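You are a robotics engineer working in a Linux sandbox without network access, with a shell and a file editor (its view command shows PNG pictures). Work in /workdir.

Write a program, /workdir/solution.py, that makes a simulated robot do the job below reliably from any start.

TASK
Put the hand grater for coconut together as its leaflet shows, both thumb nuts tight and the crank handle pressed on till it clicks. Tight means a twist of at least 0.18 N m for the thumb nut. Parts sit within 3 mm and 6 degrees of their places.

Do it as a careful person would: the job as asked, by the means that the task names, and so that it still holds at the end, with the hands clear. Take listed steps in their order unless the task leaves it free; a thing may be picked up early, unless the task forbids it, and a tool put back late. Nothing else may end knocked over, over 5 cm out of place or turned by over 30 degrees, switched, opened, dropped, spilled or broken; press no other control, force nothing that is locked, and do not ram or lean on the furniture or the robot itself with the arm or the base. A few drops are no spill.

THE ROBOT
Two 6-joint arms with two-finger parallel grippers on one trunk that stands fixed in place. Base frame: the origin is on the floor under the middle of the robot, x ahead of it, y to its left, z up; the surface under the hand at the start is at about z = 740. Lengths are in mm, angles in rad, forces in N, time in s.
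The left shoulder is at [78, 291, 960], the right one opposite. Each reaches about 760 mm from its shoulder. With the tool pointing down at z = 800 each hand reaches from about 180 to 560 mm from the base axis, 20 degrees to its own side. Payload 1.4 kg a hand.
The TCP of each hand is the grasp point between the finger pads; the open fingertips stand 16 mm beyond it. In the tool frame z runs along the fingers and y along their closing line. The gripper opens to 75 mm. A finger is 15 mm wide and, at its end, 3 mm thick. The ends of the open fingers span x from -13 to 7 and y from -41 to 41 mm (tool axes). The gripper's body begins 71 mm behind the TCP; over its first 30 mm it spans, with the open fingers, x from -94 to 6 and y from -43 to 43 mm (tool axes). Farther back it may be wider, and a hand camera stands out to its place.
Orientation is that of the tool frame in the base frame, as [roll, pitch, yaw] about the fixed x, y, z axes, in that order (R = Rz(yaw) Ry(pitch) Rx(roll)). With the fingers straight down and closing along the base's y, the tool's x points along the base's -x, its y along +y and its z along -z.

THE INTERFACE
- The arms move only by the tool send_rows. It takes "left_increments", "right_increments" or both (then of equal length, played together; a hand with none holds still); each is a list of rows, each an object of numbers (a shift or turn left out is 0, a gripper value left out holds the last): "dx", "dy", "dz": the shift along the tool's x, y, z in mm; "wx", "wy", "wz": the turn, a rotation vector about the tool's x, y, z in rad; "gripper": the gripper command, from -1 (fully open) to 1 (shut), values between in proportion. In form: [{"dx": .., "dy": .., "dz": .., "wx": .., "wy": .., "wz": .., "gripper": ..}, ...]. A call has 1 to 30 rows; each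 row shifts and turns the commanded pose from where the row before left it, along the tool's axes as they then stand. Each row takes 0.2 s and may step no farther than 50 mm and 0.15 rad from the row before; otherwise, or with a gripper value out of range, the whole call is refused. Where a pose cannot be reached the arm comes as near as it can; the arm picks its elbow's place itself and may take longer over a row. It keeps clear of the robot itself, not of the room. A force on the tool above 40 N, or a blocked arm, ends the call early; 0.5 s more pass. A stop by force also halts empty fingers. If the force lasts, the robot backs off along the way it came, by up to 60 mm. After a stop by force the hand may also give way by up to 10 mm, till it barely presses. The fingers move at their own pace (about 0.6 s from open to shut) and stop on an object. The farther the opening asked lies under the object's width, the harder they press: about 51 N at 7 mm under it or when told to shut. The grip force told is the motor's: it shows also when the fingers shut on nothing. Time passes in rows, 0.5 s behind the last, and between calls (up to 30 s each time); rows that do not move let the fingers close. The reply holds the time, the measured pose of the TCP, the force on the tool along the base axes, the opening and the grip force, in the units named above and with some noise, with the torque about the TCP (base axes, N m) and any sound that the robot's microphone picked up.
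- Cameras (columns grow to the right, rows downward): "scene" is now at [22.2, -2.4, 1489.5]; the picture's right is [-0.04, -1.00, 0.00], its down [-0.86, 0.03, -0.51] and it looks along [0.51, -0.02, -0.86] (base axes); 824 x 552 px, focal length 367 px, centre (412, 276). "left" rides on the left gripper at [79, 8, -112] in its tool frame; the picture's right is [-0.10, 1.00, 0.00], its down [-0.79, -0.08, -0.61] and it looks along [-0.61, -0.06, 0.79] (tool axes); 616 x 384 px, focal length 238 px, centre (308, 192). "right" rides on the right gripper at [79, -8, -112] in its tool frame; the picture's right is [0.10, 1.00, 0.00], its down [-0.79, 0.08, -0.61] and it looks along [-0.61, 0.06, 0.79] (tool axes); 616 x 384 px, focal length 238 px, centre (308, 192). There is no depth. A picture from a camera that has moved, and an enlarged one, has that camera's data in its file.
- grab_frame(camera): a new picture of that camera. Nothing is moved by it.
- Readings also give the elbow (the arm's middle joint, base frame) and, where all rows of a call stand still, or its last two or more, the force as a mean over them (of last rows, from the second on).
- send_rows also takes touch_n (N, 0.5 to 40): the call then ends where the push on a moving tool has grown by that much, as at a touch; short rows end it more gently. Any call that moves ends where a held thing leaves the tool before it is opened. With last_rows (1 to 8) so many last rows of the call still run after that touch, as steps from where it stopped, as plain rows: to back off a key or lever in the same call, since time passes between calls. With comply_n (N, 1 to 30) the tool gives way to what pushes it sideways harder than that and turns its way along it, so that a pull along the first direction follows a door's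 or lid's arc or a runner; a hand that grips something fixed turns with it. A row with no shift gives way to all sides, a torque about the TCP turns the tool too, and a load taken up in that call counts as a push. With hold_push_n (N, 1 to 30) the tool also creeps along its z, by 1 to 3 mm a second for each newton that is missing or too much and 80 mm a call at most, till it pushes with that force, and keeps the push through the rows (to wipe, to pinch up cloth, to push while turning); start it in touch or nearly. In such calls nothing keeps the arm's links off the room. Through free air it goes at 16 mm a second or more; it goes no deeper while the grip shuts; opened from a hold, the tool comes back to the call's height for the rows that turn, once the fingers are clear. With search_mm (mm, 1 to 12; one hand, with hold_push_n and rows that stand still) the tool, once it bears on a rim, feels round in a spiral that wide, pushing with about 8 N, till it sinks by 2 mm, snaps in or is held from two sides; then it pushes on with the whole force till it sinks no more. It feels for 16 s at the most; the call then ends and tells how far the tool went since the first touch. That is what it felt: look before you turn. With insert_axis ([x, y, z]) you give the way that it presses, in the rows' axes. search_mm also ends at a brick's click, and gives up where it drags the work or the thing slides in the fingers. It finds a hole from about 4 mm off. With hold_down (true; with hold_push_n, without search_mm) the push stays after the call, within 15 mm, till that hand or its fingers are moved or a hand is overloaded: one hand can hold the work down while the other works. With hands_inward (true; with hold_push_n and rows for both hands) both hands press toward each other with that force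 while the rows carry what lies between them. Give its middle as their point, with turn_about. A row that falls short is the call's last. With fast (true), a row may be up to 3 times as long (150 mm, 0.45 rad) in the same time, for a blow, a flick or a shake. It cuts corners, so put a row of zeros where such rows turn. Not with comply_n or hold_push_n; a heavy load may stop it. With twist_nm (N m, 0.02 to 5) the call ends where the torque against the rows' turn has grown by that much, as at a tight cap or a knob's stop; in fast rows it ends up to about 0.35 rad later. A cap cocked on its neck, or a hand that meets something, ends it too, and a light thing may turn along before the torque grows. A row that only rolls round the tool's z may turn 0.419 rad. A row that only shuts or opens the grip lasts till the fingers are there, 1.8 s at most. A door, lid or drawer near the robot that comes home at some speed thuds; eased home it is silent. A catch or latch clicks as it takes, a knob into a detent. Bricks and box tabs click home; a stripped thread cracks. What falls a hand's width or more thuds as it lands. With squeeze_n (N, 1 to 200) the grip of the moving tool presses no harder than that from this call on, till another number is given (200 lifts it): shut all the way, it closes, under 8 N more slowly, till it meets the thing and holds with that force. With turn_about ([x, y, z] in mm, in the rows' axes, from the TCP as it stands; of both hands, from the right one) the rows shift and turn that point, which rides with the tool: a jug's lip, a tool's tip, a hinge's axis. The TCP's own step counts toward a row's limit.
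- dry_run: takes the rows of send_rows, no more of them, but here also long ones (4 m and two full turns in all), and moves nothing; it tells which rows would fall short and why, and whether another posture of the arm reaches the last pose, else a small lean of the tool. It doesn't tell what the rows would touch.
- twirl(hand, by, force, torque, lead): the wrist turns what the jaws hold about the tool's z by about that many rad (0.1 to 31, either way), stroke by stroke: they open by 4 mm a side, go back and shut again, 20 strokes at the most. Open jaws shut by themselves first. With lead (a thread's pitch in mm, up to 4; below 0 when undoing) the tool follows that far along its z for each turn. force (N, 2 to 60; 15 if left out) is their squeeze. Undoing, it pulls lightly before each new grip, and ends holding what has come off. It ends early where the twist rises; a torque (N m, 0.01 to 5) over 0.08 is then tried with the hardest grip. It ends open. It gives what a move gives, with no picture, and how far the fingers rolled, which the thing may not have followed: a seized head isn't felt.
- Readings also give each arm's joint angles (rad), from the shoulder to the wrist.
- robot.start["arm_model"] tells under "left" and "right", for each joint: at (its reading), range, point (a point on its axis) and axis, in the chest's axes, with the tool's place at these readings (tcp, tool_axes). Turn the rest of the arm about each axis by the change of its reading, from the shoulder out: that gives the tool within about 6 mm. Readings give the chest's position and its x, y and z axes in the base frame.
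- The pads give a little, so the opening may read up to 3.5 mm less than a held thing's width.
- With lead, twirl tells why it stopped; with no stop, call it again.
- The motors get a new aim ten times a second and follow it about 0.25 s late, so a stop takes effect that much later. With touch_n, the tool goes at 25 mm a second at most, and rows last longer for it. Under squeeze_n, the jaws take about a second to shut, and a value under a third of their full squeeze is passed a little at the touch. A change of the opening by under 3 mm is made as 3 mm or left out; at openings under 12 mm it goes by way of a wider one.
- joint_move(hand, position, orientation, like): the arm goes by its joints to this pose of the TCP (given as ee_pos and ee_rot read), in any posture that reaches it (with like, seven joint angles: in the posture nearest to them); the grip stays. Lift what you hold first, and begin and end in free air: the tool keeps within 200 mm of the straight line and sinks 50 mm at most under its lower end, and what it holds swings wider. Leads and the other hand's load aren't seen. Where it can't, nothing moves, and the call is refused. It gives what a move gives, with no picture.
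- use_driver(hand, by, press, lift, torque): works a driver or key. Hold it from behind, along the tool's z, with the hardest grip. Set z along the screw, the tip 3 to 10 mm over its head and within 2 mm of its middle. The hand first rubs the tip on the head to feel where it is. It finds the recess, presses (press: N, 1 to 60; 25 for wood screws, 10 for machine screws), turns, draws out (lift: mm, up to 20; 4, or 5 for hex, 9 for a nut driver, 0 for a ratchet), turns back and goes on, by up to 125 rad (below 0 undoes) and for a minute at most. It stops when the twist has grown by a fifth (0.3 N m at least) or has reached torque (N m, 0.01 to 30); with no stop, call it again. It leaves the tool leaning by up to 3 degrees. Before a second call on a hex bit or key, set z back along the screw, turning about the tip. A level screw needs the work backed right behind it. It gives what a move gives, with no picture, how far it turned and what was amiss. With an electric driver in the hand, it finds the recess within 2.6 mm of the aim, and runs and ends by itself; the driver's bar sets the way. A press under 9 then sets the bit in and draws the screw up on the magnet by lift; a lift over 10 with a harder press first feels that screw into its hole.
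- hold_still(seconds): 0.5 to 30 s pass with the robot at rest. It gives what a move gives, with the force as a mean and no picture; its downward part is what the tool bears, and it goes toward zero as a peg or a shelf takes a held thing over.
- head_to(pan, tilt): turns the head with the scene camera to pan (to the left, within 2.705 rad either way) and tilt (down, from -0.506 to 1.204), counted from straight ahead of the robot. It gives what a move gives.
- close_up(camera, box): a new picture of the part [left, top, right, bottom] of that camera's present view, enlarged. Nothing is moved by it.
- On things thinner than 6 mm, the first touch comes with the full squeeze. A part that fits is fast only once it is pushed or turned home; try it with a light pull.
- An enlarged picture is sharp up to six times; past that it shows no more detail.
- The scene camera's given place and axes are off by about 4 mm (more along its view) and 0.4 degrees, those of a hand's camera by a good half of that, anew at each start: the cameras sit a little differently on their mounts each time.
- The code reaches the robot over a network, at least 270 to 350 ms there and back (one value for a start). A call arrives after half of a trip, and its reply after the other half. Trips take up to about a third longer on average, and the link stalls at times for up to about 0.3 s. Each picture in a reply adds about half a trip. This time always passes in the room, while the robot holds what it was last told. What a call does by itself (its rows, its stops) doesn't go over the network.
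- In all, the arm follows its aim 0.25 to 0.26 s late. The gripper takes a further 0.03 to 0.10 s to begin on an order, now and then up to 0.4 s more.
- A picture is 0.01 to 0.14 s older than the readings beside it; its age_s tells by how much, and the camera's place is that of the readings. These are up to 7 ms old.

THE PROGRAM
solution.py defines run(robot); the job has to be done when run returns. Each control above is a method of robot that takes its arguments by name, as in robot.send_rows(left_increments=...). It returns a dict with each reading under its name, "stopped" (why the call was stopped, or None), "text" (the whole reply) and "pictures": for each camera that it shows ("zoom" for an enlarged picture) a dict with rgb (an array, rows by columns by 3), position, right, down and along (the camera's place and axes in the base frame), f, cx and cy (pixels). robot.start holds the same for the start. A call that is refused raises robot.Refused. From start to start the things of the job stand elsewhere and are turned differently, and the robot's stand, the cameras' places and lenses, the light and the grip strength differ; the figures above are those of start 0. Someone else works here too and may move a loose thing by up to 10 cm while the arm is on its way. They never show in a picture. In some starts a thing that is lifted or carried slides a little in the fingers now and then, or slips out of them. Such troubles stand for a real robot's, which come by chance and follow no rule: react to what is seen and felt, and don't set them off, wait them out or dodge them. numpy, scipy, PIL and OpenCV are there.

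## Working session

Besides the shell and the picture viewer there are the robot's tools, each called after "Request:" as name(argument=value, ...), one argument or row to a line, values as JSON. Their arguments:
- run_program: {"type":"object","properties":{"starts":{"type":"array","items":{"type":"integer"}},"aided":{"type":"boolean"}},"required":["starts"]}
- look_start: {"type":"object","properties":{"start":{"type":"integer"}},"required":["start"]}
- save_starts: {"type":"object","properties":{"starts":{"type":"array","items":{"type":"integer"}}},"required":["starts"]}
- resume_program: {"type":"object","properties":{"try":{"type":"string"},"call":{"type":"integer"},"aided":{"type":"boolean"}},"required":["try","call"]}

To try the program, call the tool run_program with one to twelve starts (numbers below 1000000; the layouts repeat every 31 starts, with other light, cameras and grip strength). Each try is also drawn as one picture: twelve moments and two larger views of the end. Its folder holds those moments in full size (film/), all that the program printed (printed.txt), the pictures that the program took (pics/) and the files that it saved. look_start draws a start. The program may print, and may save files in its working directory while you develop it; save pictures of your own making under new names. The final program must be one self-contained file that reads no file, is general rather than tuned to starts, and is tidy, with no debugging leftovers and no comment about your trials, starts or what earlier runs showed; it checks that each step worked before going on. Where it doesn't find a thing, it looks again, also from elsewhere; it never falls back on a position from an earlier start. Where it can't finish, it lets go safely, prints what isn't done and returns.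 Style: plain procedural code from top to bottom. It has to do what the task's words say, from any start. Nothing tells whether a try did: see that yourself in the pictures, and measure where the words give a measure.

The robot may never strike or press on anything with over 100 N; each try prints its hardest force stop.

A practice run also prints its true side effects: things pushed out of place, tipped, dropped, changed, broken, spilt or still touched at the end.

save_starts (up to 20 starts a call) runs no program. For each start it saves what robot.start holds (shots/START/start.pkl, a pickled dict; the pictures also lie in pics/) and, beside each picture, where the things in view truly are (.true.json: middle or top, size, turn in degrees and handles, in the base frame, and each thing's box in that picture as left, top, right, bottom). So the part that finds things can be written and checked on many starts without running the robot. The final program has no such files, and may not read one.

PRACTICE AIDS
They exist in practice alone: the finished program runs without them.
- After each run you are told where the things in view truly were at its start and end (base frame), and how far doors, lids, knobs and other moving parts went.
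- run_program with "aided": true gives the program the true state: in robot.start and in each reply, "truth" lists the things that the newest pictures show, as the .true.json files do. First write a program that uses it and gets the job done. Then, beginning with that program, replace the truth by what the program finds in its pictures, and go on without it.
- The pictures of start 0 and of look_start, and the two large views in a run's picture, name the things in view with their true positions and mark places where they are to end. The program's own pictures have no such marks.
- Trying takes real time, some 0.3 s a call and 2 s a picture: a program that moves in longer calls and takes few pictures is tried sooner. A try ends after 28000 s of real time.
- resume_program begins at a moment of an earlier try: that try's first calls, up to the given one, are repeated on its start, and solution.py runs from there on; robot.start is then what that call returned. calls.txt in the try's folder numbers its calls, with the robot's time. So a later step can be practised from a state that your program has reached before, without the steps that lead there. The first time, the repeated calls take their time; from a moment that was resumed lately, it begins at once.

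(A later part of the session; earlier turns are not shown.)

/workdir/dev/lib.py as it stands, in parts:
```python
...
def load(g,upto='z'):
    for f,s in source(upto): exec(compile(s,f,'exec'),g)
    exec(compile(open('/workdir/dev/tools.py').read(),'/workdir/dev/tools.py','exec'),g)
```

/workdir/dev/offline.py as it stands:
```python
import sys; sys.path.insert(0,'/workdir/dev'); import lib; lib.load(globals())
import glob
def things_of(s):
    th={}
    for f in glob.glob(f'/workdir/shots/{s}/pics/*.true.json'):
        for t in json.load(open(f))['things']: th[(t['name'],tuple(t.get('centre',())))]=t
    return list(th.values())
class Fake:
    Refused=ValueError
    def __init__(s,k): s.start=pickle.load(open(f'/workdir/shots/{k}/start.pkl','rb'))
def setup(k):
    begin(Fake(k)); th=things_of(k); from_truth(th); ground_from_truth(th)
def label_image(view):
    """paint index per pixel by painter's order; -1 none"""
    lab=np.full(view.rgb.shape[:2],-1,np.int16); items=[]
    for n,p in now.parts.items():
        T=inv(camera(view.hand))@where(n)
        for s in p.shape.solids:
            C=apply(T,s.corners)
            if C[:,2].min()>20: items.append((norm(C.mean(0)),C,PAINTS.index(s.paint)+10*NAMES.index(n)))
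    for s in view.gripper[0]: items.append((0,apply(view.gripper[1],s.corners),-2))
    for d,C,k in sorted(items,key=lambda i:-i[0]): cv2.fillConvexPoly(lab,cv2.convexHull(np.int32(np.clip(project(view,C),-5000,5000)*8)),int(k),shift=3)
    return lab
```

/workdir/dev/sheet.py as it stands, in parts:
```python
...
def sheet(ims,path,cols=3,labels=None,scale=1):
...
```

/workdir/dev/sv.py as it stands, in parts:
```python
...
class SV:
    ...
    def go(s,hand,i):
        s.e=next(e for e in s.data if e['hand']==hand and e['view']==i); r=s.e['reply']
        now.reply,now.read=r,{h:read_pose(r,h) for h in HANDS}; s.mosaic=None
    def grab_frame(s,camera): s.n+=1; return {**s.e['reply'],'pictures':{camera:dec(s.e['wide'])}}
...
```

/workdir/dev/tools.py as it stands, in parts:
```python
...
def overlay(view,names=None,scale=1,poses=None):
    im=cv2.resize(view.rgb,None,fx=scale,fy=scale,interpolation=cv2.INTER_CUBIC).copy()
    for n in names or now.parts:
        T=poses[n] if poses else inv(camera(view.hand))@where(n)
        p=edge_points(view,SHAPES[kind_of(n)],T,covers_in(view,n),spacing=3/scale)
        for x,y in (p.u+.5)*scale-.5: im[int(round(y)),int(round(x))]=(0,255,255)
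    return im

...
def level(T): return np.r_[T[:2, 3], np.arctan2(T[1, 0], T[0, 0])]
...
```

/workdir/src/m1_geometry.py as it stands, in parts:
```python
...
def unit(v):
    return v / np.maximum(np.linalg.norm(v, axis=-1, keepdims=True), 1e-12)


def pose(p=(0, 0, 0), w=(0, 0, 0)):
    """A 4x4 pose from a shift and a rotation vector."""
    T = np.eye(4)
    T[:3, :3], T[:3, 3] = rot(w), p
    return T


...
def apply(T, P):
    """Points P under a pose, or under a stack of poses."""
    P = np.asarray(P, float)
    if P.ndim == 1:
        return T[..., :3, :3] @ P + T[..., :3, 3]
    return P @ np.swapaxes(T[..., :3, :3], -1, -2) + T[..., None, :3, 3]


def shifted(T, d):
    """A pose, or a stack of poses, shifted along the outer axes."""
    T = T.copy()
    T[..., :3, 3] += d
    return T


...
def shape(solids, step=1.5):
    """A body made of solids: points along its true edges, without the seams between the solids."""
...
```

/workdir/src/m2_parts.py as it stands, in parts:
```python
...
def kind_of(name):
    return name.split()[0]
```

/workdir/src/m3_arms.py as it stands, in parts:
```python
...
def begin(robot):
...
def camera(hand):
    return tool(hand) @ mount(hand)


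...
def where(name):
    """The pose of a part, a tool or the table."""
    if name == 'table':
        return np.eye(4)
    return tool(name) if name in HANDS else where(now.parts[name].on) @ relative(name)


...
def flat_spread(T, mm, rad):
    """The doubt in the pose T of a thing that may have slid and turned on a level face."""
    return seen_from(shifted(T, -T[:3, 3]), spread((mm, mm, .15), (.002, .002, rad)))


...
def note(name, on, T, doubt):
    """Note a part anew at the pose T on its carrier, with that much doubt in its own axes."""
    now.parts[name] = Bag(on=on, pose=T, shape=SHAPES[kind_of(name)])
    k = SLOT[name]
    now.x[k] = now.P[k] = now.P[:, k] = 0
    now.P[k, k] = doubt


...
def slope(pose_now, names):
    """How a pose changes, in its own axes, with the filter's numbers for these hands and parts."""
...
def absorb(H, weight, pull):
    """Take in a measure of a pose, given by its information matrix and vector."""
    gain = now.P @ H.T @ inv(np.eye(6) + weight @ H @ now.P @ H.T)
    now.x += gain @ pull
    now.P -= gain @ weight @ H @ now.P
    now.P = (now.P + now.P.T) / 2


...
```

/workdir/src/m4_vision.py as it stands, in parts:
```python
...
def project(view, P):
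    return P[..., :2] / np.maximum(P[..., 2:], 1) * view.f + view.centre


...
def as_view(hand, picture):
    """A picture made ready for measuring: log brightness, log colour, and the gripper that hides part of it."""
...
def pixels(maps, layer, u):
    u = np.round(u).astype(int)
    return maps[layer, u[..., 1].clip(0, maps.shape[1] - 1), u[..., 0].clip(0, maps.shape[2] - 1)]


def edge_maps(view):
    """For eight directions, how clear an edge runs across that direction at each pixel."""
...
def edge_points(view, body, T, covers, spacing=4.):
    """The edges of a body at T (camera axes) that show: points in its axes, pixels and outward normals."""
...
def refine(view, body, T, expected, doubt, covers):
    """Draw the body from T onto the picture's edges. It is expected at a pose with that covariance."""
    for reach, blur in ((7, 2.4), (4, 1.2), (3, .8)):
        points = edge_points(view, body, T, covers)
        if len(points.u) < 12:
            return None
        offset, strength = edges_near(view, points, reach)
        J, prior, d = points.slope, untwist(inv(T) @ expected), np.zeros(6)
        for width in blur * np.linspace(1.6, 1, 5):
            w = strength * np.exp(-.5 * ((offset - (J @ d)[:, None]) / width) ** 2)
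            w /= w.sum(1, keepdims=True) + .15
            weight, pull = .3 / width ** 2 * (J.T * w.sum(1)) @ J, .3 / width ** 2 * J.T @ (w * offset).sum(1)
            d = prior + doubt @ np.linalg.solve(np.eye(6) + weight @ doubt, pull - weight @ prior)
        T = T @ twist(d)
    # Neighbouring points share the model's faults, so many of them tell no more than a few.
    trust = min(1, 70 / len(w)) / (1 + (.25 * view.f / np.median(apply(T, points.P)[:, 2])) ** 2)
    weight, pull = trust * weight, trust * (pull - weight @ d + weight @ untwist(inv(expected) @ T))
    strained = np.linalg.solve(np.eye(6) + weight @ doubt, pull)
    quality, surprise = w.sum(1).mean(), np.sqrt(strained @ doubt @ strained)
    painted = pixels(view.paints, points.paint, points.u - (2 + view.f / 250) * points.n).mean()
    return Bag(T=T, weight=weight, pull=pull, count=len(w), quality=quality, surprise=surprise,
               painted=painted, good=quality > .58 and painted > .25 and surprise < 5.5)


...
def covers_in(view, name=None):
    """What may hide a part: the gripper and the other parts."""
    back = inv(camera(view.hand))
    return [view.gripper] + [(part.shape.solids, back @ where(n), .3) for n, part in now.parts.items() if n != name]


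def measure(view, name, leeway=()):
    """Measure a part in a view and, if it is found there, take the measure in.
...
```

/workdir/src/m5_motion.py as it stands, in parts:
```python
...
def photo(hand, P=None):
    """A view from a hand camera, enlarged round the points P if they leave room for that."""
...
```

View /workdir/tmp/a.png

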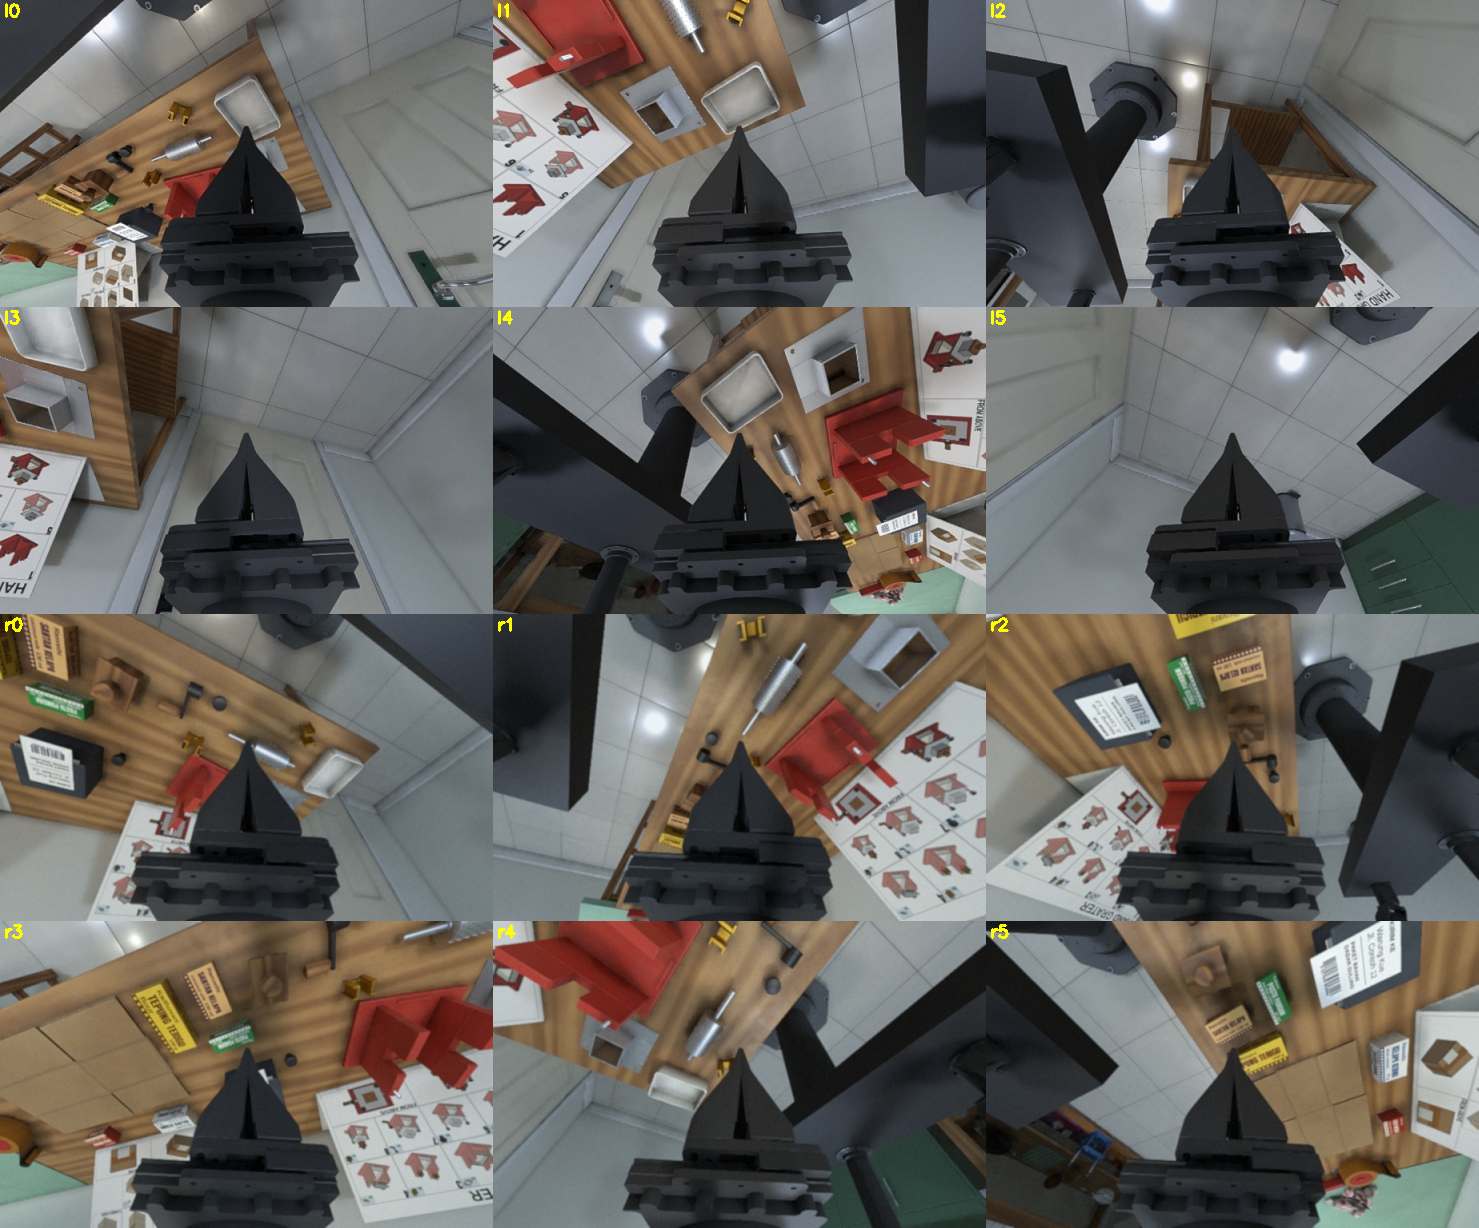

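```bash
cd /workdir; cat > src/m6a_find.py <<'E'
# ---------------------------------------------------------------- finding parts in a picture

def outline(core, radius, step, turns, rests):
    """How a kind is searched for: a disc in it that shows its paint, the search's steps, and the ways it can lie."""
    return Bag(core=np.array(core, float), radius=radius, step=step, turns=turns, rests=rests)


OUTLINES = dict(
    frame=outline((0, 0, 18), 60, 10., range(0, 180, 6), [(0, 0, 0)]),
    pan=outline((0, 0, 20), 36, 6., range(0, 180, 6), [(0, 0, 0)]),
    hopper=outline((0, 0, 3), 54, 6., range(0, 180, 6), [(0, 0, 0)]),
    roller=outline((0, 0, 0), 14, 4., range(0, 360, 6), [(0, 0, 0)]),
    crank=outline((12, 0, 0), 6, 2.5, range(0, 360, 8), [(88, 0, 0)]),
    block=outline((0, 0, 18), 9, 2.5, range(0, 180, 10), [(0, 0, 0)]),
    nut=outline((0, 0, 18), 6, 2.5, [0], [(0, 0, 0)]),
    pusher=outline((0, 0, 50), 20, 3.5, range(0, 180, 12), [(0, 0, 0)]))
WOOD = PAINTS.index('wood')


def ring(radius, count=8):
    t = np.arange(count) * 2 * np.pi / count
    return np.c_[np.cos(t), np.sin(t), np.zeros(count)] * radius


def resting(kind, turn):
    """The pose of a part that lies on the table, turned so, with its core over the origin."""
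    T = pose(w=np.array(turn) * DEG)
    return shifted(T, apply(T, OUTLINES[kind].core) * (-1, -1, 0) + UP * (TABLE - apply(T, SHAPES[kind].corners)[:, 2].min()))


def masked(view, covers):
    """The pixels that these solids hide."""
    mask = np.zeros(view.rgb.shape[:2], np.uint8)
    for solids, T, _ in covers:
        for C in (apply(T, s.corners) for s in solids):
            if C[:, 2].min() > 1:
                cv2.fillConvexPoly(mask, cv2.convexHull(np.int32(project(view, C).clip(-9999, 9999))), 1)
    return mask > 0


def in_sight(view, unhidden, C):
    """Which of the points C (camera axes) show in a view, and their pixels."""
    u = project(view, C)
    return (C[..., 2] > 20) & (u > 0).all(-1) & (u < np.array(unhidden.shape[::-1]) - 1).all(-1) & pixels(unhidden[None], 0, u), u


def unhidden(view):
    """The pixels that show neither the gripper nor a known part."""
    mask = masked(view, covers_in(view))
    mask[int(.8 * len(mask)):, int(.28 * mask.shape[1]):int(.76 * mask.shape[1])] = True
    return cv2.dilate(np.uint8(mask), np.ones((3, 3))) == 0


def sightings(view, kind, rest):
    """Poses on the table at which a wide view may show a part of that kind, with their scores, best first."""
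    sort, body, T = OUTLINES[kind], SHAPES[kind], resting(kind, rest)
    back, free, paint = inv(camera(view.hand)), unhidden(view), PAINTS.index(body.solids[0].paint)
    core, reach = apply(T, sort.core), norm(apply(T, body.corners)[:, :2], axis=1).max()
    places = np.stack(np.meshgrid(np.arange(60, 820, sort.step), np.arange(-820, 820, sort.step), [0]), -1).reshape(-1, 3)
    C = apply(back, places + core)
    places = places[in_sight(view, free, C)[0] & (norm(C, axis=1) < 620)]
    for points, layer, least in ((core + ring(sort.radius), paint, .7), (UP * TABLE + ring(reach + 12, 16), WOOD, .25)):
        shows, u = in_sight(view, free, apply(back, places[:, None] + points))
        places = places[np.sum(shows & pixels(view.paints, layer, u), 1) >= least * np.maximum(shows.sum(1), .6 * len(points))]
    scale = min(1, 620 / (sort.step * view.f))
    small = as_view(view.hand, dict(rgb=cv2.resize(view.rgb, None, fx=scale, fy=scale, interpolation=cv2.INTER_AREA),
                                    f=view.f * scale, cx=(view.centre[0] + .5) * scale, cy=(view.centre[1] + .5) * scale))
    found, patches = [], np.round(places / 90) @ (100, 1, 0)
    for patch in np.unique(patches):
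        P = places[patches == patch]
        for angle in sort.turns:
            S = pose(w=UP * angle * DEG) @ T
            points = edge_points(small, body, back @ shifted(S, P.mean(0)), [], 2.)
            few = slice(None, None, 1 + len(points.u) // 70)
            if len(points.u) < 10:
                continue
            C = apply(back @ S, points.P[few]) + (P @ back[:3, :3].T)[:, None]
            shows, u = in_sight(view, free, C)
            n, side = points.n[few], np.round(np.arctan2(points.n[few, 1], points.n[few, 0]) * 8 / np.pi).astype(int) % 8
            inside, outside = [pixels(view.paints, points.paint[few], u + k * n / scale) for k in (-2, 2.5)]
            score = pixels(edge_maps(small), side, project(small, C)) * (.4 + .6 * inside)
            score *= 1 - .6 * (outside & points.rim[few] & (points.paint[few] != WOOD))
            score = np.sum(score * shows, 1) / np.maximum(shows.sum(1), .8 * len(n))
            found += [Bag(T=shifted(S, P[k]), score=score[k]) for k in np.argsort(-score)[:2]]
    best = []
    for one in sorted(found, key=lambda one: -one.score):
        if len(best) < 6 and all(gap(one.T, b.T) @ np.array([1, 50]) > 25 for b in best):
            best.append(one)
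    return best
E
cat > tmp/f1.py <<'E'
exec(open('/workdir/dev/sv.py').read())
def match_true(r,kind,T,view):
    best=None
    for n,S in r.true.items():
        if kind_of(n)==kind:
            c=OUTLINES[kind].core; d=norm((apply(S,c)-apply(T,c))[:2]); a=(level(T)[2]-level(S)[2])/DEG
            per=360 if kind in('roller','crank') else 180; a=0 if kind=='nut' else (a+per/2)%per-per/2
            if best is None or d<best[0]: best=(d,a)
    return best
for k in map(int,sys.argv[1].split(',')):
    r=SV(k); begin(r)
    for hand in HANDS:
        for i in (0,1,3,4):
            r.go(hand,i); v=photo(hand); s=''; t0=time.time()
            for kind in OUTLINES:
                b=sightings(v,kind,OUTLINES[kind].rests[0])[:2]
                s+=f' {kind[:3]}'+''.join(' %d%s'%(o.score*100,(lambda d,a:'' if d>55 else '*' if abs(a)<15 else '~')(*match_true(r,kind,o.T,v))) for o in b)+' |'
            print(k,hand[0],i,s,'%.1f'%(time.time()-t0))
E
python tmp/f1.py 0,3,7
```

```text
Traceback (most recent call last):
  File "/workdir/tmp/f1.py", line 14, in <module>
    r.go(hand,i); v=photo(hand); s=''; t0=time.time()
    ~~~~^^^^^^^^
  File "<string>", line 13, in go
  File "/workdir/src/m3_arms.py", line 68, in read_pose
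    return pose(reply[hand + '_ee_pos'], Rotation.from_euler('xyz', reply[hand + '_ee_rot']).as_rotvec())
                ~~~~~^^^^^^^^^^^^^^^^^^
KeyError: 'left_ee_pos'
```

```bash
cd /workdir; python - <<'E'
exec(open('/workdir/dev/sv.py').read())
r=SV(0); e=r.data[0]; print(e['reply'].keys(), e['reply']['text'][:300]); print({k:v for k,v in e['wide'].items() if k!='rgb'})
L=pickle.load(open('runs/031_start0/log.pkl','rb')); print([(l['n'],l['name']) for l in L[:14]])
E
```

```text
dict_keys(['stopped', 'text', 'taken', 'truth']) taken
{'position': array([ 224.2,  229.8, 1125.9]), 'right': array([0.51, 0.86, 0.  ]), 'down': array([ 0.66, -0.39,  0.64]), 'along': array([ 0.56, -0.33, -0.76]), 'f': 238.5, 'cx': 308.0, 'cy': 192.0, 'age_s': 0.018}
[(1, 'send_rows'), (2, 'send_rows'), (3, 'grab_frame'), (4, 'close_up'), (5, 'close_up'), (6, 'close_up'), (7, 'close_up'), (8, 'send_rows'), (9, 'grab_frame'), (10, 'close_up'), (11, 'close_up'), (12, 'close_up'), (13, 'close_up'), (14, 'send_rows')]
```

```bash
cd /workdir; python - <<'E'
s=open('dev/sv.py').read()
s=s.replace("s.n=0\n","s.n=0\n        L=pickle.load(open(f'/workdir/runs/031_start{k}/log.pkl','rb'))\n        for e,m in zip(s.data,[a['reply'] for a,b in zip(L,L[1:]) if b['name']=='grab_frame']): e['moved']=m\n",1)
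s=s.replace("r=s.e['reply']\n","r=s.e['moved']\n")
open('dev/sv.py','w').write(s)
E
python tmp/f1.py 0,3,7
```

```text
0 l 0  fra 21 20 | pan 50* 38 | hop 45* 42~ | rol 43* 39~ | cra 51* 41* | blo 46* 45* | nut 44 24 | pus 47* 45~ | 10.2
0 l 1  fra 47* 40* | pan 51* 41 | hop 51* 50~ | rol 49* 40~ | cra 35 27 | blo 47* 46* | nut 35 25 | pus 37 34 | 7.0
0 l 3  fra 41~ 39~ | pan 54* 40~ | hop 52* 47~ | rol 33 33 | cra 32 32 | blo | nut 28 23 | pus 35 34 | 6.8
0 l 4  fra 51* 45 | pan 45* 45 | hop 46* 45~ | rol 35 35 | cra 54* 41~ | blo 43* 29~ | nut 38 32 | pus 31 31 | 6.3
0 r 0  fra 20* 17 | pan 52 43 | hop 43 40 | rol 45* 42~ | cra 58* 36 | blo 48* 47* | nut 65* 58* | pus 44* 40 | 10.3
0 r 1  fra 48* 37 | pan 34 33 | hop 36 35 | rol 54* 46~ | cra 53* 38 | blo 37 34 | nut 67* 57* | pus 41 40 | 7.9
0 r 3  fra 58* 58* | pan 56 41 | hop 39 38 | rol 36 35 | cra 38 38 | blo 30 29 | nut 63* 54* | pus 35 33 | 8.1
0 r 4  fra 55* 37 | pan 31~ 29 | hop 28 27 | rol 41* 36~ | cra 62* 31 | blo | nut 56* 22 | pus 26 26 | 7.0
3 l 0  fra 26* 23* | pan 53* 38~ | hop 31 30 | rol 45* 36~ | cra 47* 37* | blo 48* 47* | nut 48* 46* | pus 40 39 | 7.9
3 l 1  fra 51* 39~ | pan 53* 45 | hop 53* 50~ | rol 47* 38~ | cra 36 32 | blo 58* 28~ | nut 19 | pus 42 38 | 8.0
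3 l 3  fra | pan 50* 40~ | hop 55* 50~ | rol 32 30 | cra 35 35 | blo | nut 25 20 | pus 39 36 | 6.7
3 l 4  fra 55* 45* | pan 49* 39 | hop 55* 50~ | rol 41* 34~ | cra 55* 44~ | blo 48* 44* | nut 34* 29* | pus 34 32 | 6.0
3 r 0  fra 30~ 30~ | pan 47* 33~ | hop 36 32 | rol 45* 34~ | cra 49* 32 | blo 43* 43* | nut 56* 49* | pus 40* 40* | 7.3
3 r 1  fra 49* 35~ | pan 42 41 | hop 52* 48~ | rol 43* 36~ | cra 52* 37 | blo 46* 25* | nut 54* 44* | pus 35~ 34 | 8.4
3 r 3  fra 50* 38~ | pan 42 37 | hop 31 30 | rol 35 35 | cra 49* 34 | blo 39* 31* | nut 59* 28 | pus 43 41 | 6.5
3 r 4  fra 47* 33* | pan 47* 37 | hop 39* 39~ | rol 33* 31 | cra 34* 27 | blo 50* 39* | nut 20 17 | pus 24 23 | 6.8
7 l 0  fra 28~ 26~ | pan 51* 40 | hop 55* 51~ | rol 33 32 | cra 32 28 | blo 43* 41* | nut 48* 40* | pus 33 31 | 8.0
7 l 1  fra 51* 38* | pan 57* 35 | hop 32 29~ | rol 45* 41 | cra 40* 28 | blo 54* 46* | nut 27* 21 | pus 48* 44~ | 7.3
7 l 3  fra 59* 45* | pan 39 37 | hop 51~ 50* | rol 29 26 | cra 32 27 | blo | nut 23 21 | pus 37 34 | 8.3
7 l 4  fra 48* 47 | pan 50 42* | hop 26 25~ | rol 25* 25~ | cra 43* 39 | blo | nut 39* 39 | pus 35~ 33* | 6.3
7 r 0  fra 25 22 | pan 51* 42 | hop 37* 37~ | rol 48* 43~ | cra 43* 27 | blo 46* 43* | nut 61* 46 | pus 40 40 | 11.7
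7 r 1  fra 52* 36 | pan 27 26 | hop 21 20 | rol 45* 42~ | cra 50* 29 | blo 32 29 | nut 55 49* | pus 50* 45~ | 5.6
7 r 3  fra | pan 28 23 | hop 21 19 | rol 26 24 | cra 43* 30 | blo 24 23 | nut 57* 38 | pus 45 43* | 4.3
7 r 4  fra 53* 46* | pan 40 39 | hop 52~ 52* | rol 48* 41 | cra 45* 39~ | blo | nut 59* 46* | pus 37* 37~ | 6.3
```

```bash
cd /workdir; python - <<'E'
s=open('src/m6a_find.py').read()
a=s.index("    for points, layer, least in"); b=s.index("        P = places[patches == patch]")
s=s[:a]+'''    promise = np.ones(len(places))
    for points, layer, least in ((core + ring(sort.radius), paint, .7), (UP * TABLE + ring(reach + 12, 16), WOOD, .3)):
        shows, u = in_sight(view, free, apply(back, places[:, None] + points))
        share = np.sum(shows & pixels(view.paints, layer, u), 1) / np.maximum(shows.sum(1), .6 * len(points))
        places, promise = places[share >= least], (promise * share)[share >= least]
    busy = np.min([cv2.GaussianBlur(edges * free, (0, 0), 9) for edges in edge_maps(view)], 0)
    promise *= pixels(busy[None], 0, project(view, apply(back, places + core))) if paint == WOOD else 1
    scale = min(1, 620 / (sort.step * view.f))
    small = as_view(view.hand, dict(rgb=cv2.resize(view.rgb, None, fx=scale, fy=scale, interpolation=cv2.INTER_AREA),
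                                    f=view.f * scale, cx=(view.centre[0] + .5) * scale, cy=(view.centre[1] + .5) * scale))
    found = []
    for _ in range(12 if paint == WOOD else 5):
        if not promise.any():
            break
        patch = norm(places - places[promise.argmax()], axis=1) < 40 + reach / 4
        P, promise = places[patch & (promise > 0)], promise * ~patch
'''+s[b:].split('\n',1)[1]
s+='''

def try_sighting(view, name, sighting):
    """Note a part as it was sighted, along that line of sight, and measure it in an enlarged view."""
    sort, T = OUTLINES[kind_of(name)], sighting.T
    note(name, 'table', T, flat_spread(T, 60, 1.5 / len(sort.turns) if len(sort.turns) > 1 else .01))
    sight = unit(apply(inv(T), camera(view.hand)[:3, 3]) - sort.core)
    A = (np.eye(3) - np.outer(sight, sight)) @ np.c_[np.eye(3), np.cross(sort.core, np.eye(3))] / (.5 * sort.step)
    absorb(slope(lambda: inv(camera(view.hand)) @ where(name), [view.hand, name]), A.T @ A, np.zeros(6))
    return measure(view, name)
'''
open('src/m6a_find.py','w').write(s)
s=open('src/m4_vision.py').read()
s=s.replace("    return Bag(T=T, weight=weight, pull=pull, count=len(w),","    return Bag(T=T, points=points, weight=weight, pull=pull, count=len(w),")
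open('src/m4_vision.py','w').write(s)
E
cat > tmp/f2.py <<'E'
exec(open('/workdir/tmp/f1.py').read().split('for k in map')[0])
import copy
rows=[]
for k in map(int,sys.argv[1].split(',')):
    r=SV(k)
    for hand in HANDS:
        for i in (0,1,3,4):
            begin(r); r.go(hand,i); v=photo(hand); t0=time.time()
            for kind in OUTLINES:
                name=next(n for n in NAMES if kind_of(n)==kind)
                for o in sightings(v,kind,OUTLINES[kind].rests[0])[:3]:
                    if o.score<.3: continue
                    x,P=now.x.copy(),now.P.copy()
                    z=photo(hand,apply(o.T,SHAPES[kind].corners)); f=try_sighting(z,name,o)
                    if f:
                        p=f.points; out=p.u+(3+z.f/200)*p.n; cov=masked(z,[z.gripper]); m=masked(z,[(SHAPES[kind].solids,f.T,0)])&~cov
                        pa=[PAINTS.index(s.paint) for s in SHAPES[kind].solids]
                        fill=z.paints[list(set(pa))].any(0)[m].mean()
                        edge=p.rim&~pixels(cv2.dilate(np.uint8(m|cov),np.ones((3,3)))[None],0,out).astype(bool)
                        wood=pixels(z.paints,WOOD,out)[edge].mean() if edge.any() else 0
                        T=camera(hand)@f.T if not f.good else where(name); d,a=match_true(r,kind,T,v)
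                        full=len(edge_points(Bag(f=z.f,centre=z.centre+3000,rgb=np.zeros((7000,7000,0))),SHAPES[kind],f.T,[]).u)
                        rows.append(dict(k=k,hand=hand,i=i,kind=kind,score=o.score,q=f.quality,p=f.painted,s=f.surprise,fill=fill,wood=wood,n=f.count,seen=f.count/full,d=d,a=a,dist=norm(f.T[:3,3])))
                        if d>55 and f.quality>.6 or kind=='pusher' and f.quality>.55: os.makedirs('tmp/fp',exist_ok=True); cv2.imwrite(f'tmp/fp/{len(rows)}_{k}_{kind}.jpg',overlay(z,[name],poses={name:f.T})[...,::-1])
                    now.x,now.P=x,P; del now.parts[name]
    pickle.dump(rows,open(f'tmp/rows{sys.argv[1].split(",")[0]}.pkl','wb'))
E
rm -rf tmp/fp tmp/rows*; time (python tmp/f2.py 0,2,3,4 & python tmp/f2.py 5,7,8,10; wait)
cat > tmp/f3.py <<'E'
import pickle,glob,numpy as np
R=sum([pickle.load(open(f,'rb')) for f in glob.glob('tmp/rows*.pkl')],[])
for kind in dict.fromkeys(r['kind'] for r in R):
    K=[r for r in R if r['kind']==kind]
    T=[r for r in K if r['d']<55 and abs(r['a'])<12]; W=[r for r in K if r['d']<55 and abs(r['a'])>=12]; F=[r for r in K if r['d']>=55]
    print(kind,len(T),len(W),len(F),'true q',np.percentile([r['q'] for r in T],[10,25,50,90]).round(2),*[(key,np.percentile([r[key] for r in T if r['q']>.6],[5,50]).round(2).tolist()) for key in('score','p','fill','wood','seen')])
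    for tag,L in(('  wrong yaw',W),('  false',F)):
        print(tag,' '.join('%d/%d/%d/%d/%d/%d'%tuple(100*r[x] for x in('q','score','p','fill','wood','seen')) for r in sorted(L,key=lambda r:-r['q'])[:6]))
E
python tmp/f3.py
```

```text
pan 32 16 119 true q [0.65 0.69 0.76 0.81] ('score', [0.41, 0.51]) ('p', [0.85, 1.0]) ('fill', [0.95, 1.0]) ('wood', [0.26, 0.72]) ('seen', [0.5, 0.97])
  wrong yaw 74/31/93/93/100/43 73/43/88/93/98/46 69/33/96/97/69/99 66/39/98/97/93/63 63/41/70/79/100/57 62/40/69/76/100/59
  false 61/49/94/96/0/99 59/53/98/98/0/100 57/52/100/98/50/100 57/54/100/99/0/99 56/44/93/94/21/99 56/38/61/75/50/100
hopper 34 48 56 true q [0.57 0.64 0.69 0.76] ('score', [0.37, 0.51]) ('p', [0.83, 0.91]) ('fill', [0.89, 0.91]) ('wood', [0.64, 1.0]) ('seen', [0.71, 0.99])
  wrong yaw 65/35/94/97/92/65 61/41/93/97/91/66 58/38/78/86/66/100 58/34/95/99/73/100 58/52/87/85/60/94 57/50/88/89/94/99
  false 74/46/81/89/84/99 58/42/95/98/17/99 55/40/93/92/14/93 54/37/91/95/32/100 51/41/93/96/32/100 51/30/60/65/25/100
roller 39 35 78 true q [0.61 0.66 0.68 0.77] ('score', [0.34, 0.45]) ('p', [0.64, 0.82]) ('fill', [0.75, 0.9]) ('wood', [0.56, 0.99]) ('seen', [0.59, 0.99])
  wrong yaw 74/49/90/96/76/56 72/38/59/72/94/74 72/50/74/90/96/58 70/36/65/78/98/100 69/46/63/81/97/99 69/40/71/82/97/100
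  false 63/39/45/62/39/54 61/47/5/24/68/35 60/36/46/64/51/57 59/30/66/88/67/60 58/33/64/92/27/76 57/36/61/71/47/37
crank 39 13 62 true q [0.71 0.74 0.77 0.81] ('score', [0.44, 0.52]) ('p', [0.61, 0.81]) ('fill', [0.86, 0.95]) ('wood', [0.23, 0.99]) ('seen', [0.73, 1.0])
  wrong yaw 71/49/55/99/94/37 66/41/79/98/79/34 63/47/61/96/72/13 61/33/48/95/84/62 53/44/88/97/68/58 52/35/78/99/91/90
  false 79/47/53/82/6/16 71/35/89/95/0/20 68/39/75/96/97/93 68/35/65/82/39/25 64/46/77/98/96/79 63/32/46/99/100/77
block 81 10 37 true q [0.69 0.71 0.74 0.79] ('score', [0.34, 0.46]) ('p', [0.79, 0.94]) ('fill', [0.75, 0.9]) ('wood', [0.25, 0.95]) ('seen', [0.79, 1.0])
  wrong yaw 68/32/100/95/100/95 66/30/86/83/84/109 63/35/65/70/68/97 55/45/74/73/76/101 55/30/75/77/89/91 50/31/60/62/52/100
  false 71/32/93/94/100/104 68/30/92/88/7/100 67/36/95/91/36/76 66/38/82/83/39/108 66/34/94/91/37/75 65/39/83/86/54/97
nut 58 0 37 true q [0.71 0.76 0.79 0.82] ('score', [0.42, 0.58]) ('p', [0.46, 0.83]) ('fill', [0.46, 0.79]) ('wood', [0.65, 1.0]) ('seen', [0.82, 1.0])
  wrong yaw 
  false 71/39/80/69/77/63 64/50/88/84/72/101 62/38/77/82/76/55 61/42/100/89/69/60 61/56/90/80/91/97 61/33/77/87/29/64
pusher 34 29 109 true q [0.57 0.66 0.68 0.74] ('score', [0.39, 0.44]) ('p', [0.97, 1.0]) ('fill', [0.91, 1.0]) ('wood', [0.67, 1.0]) ('seen', [0.7, 0.99])
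  wrong yaw 64/30/100/99/96/53 60/38/100/100/99/98 60/36/97/98/97/91 60/41/88/93/68/100 59/44/100/100/100/96 58/44/100/99/100/99
  false 64/49/91/82/71/98 61/43/89/81/71/101 61/42/84/77/68/99 60/41/81/74/70/99 59/48/100/99/100/98 59/35/100/96/43/99
frame 75 20 23 true q [0.44 0.52 0.69 0.77] ('score', [0.4, 0.52]) ('p', [0.96, 0.99]) ('fill', [0.96, 0.98]) ('wood', [0.56, 0.74]) ('seen', [0.43, 1.0])
  wrong yaw 57/38/73/83/85/49 54/41/77/91/33/39 50/45/94/98/32/50 49/34/80/93/50/86 49/32/49/79/42/99 47/42/84/84/77/67
  false 71/41/99/97/62/100 64/47/92/92/75/44 57/45/66/68/46/96 54/41/68/89/39/99 50/47/90/96/42/31 50/38/62/77/50/94
real	3m34.083s
user	6m58.089s
sys	0m3.474s
```

```bash
cd /workdir; python - <<'E'
import pickle,glob,cv2,sys,os
sys.path.insert(0,'dev'); from sheet import sheet
ims=[];lab=[]
for f in glob.glob('tmp/rows*.pkl'):
    for n,r in enumerate(pickle.load(open(f,'rb'))):
        p=f"tmp/fp/{n+1}_{r['k']}_{r['kind']}.jpg"
        if r['d']>55 and r['q']>.6 and r['fill']>.68 and r['wood']>.3 and r['seen']>.6 and os.path.exists(p):
            ims.append(cv2.resize(cv2.imread(p)[...,::-1][40:344,130:486],None,fx=.7,fy=.7,interpolation=cv2.INTER_AREA)); lab.append(f"{r['kind'][:3]} q{r['q']*100:.0f} d{r['d']:.0f} r{r['dist']:.0f}")
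print(len(ims)); sheet(ims[:30],'tmp/a.png',6,lab[:30])
E
```

```text
29
```

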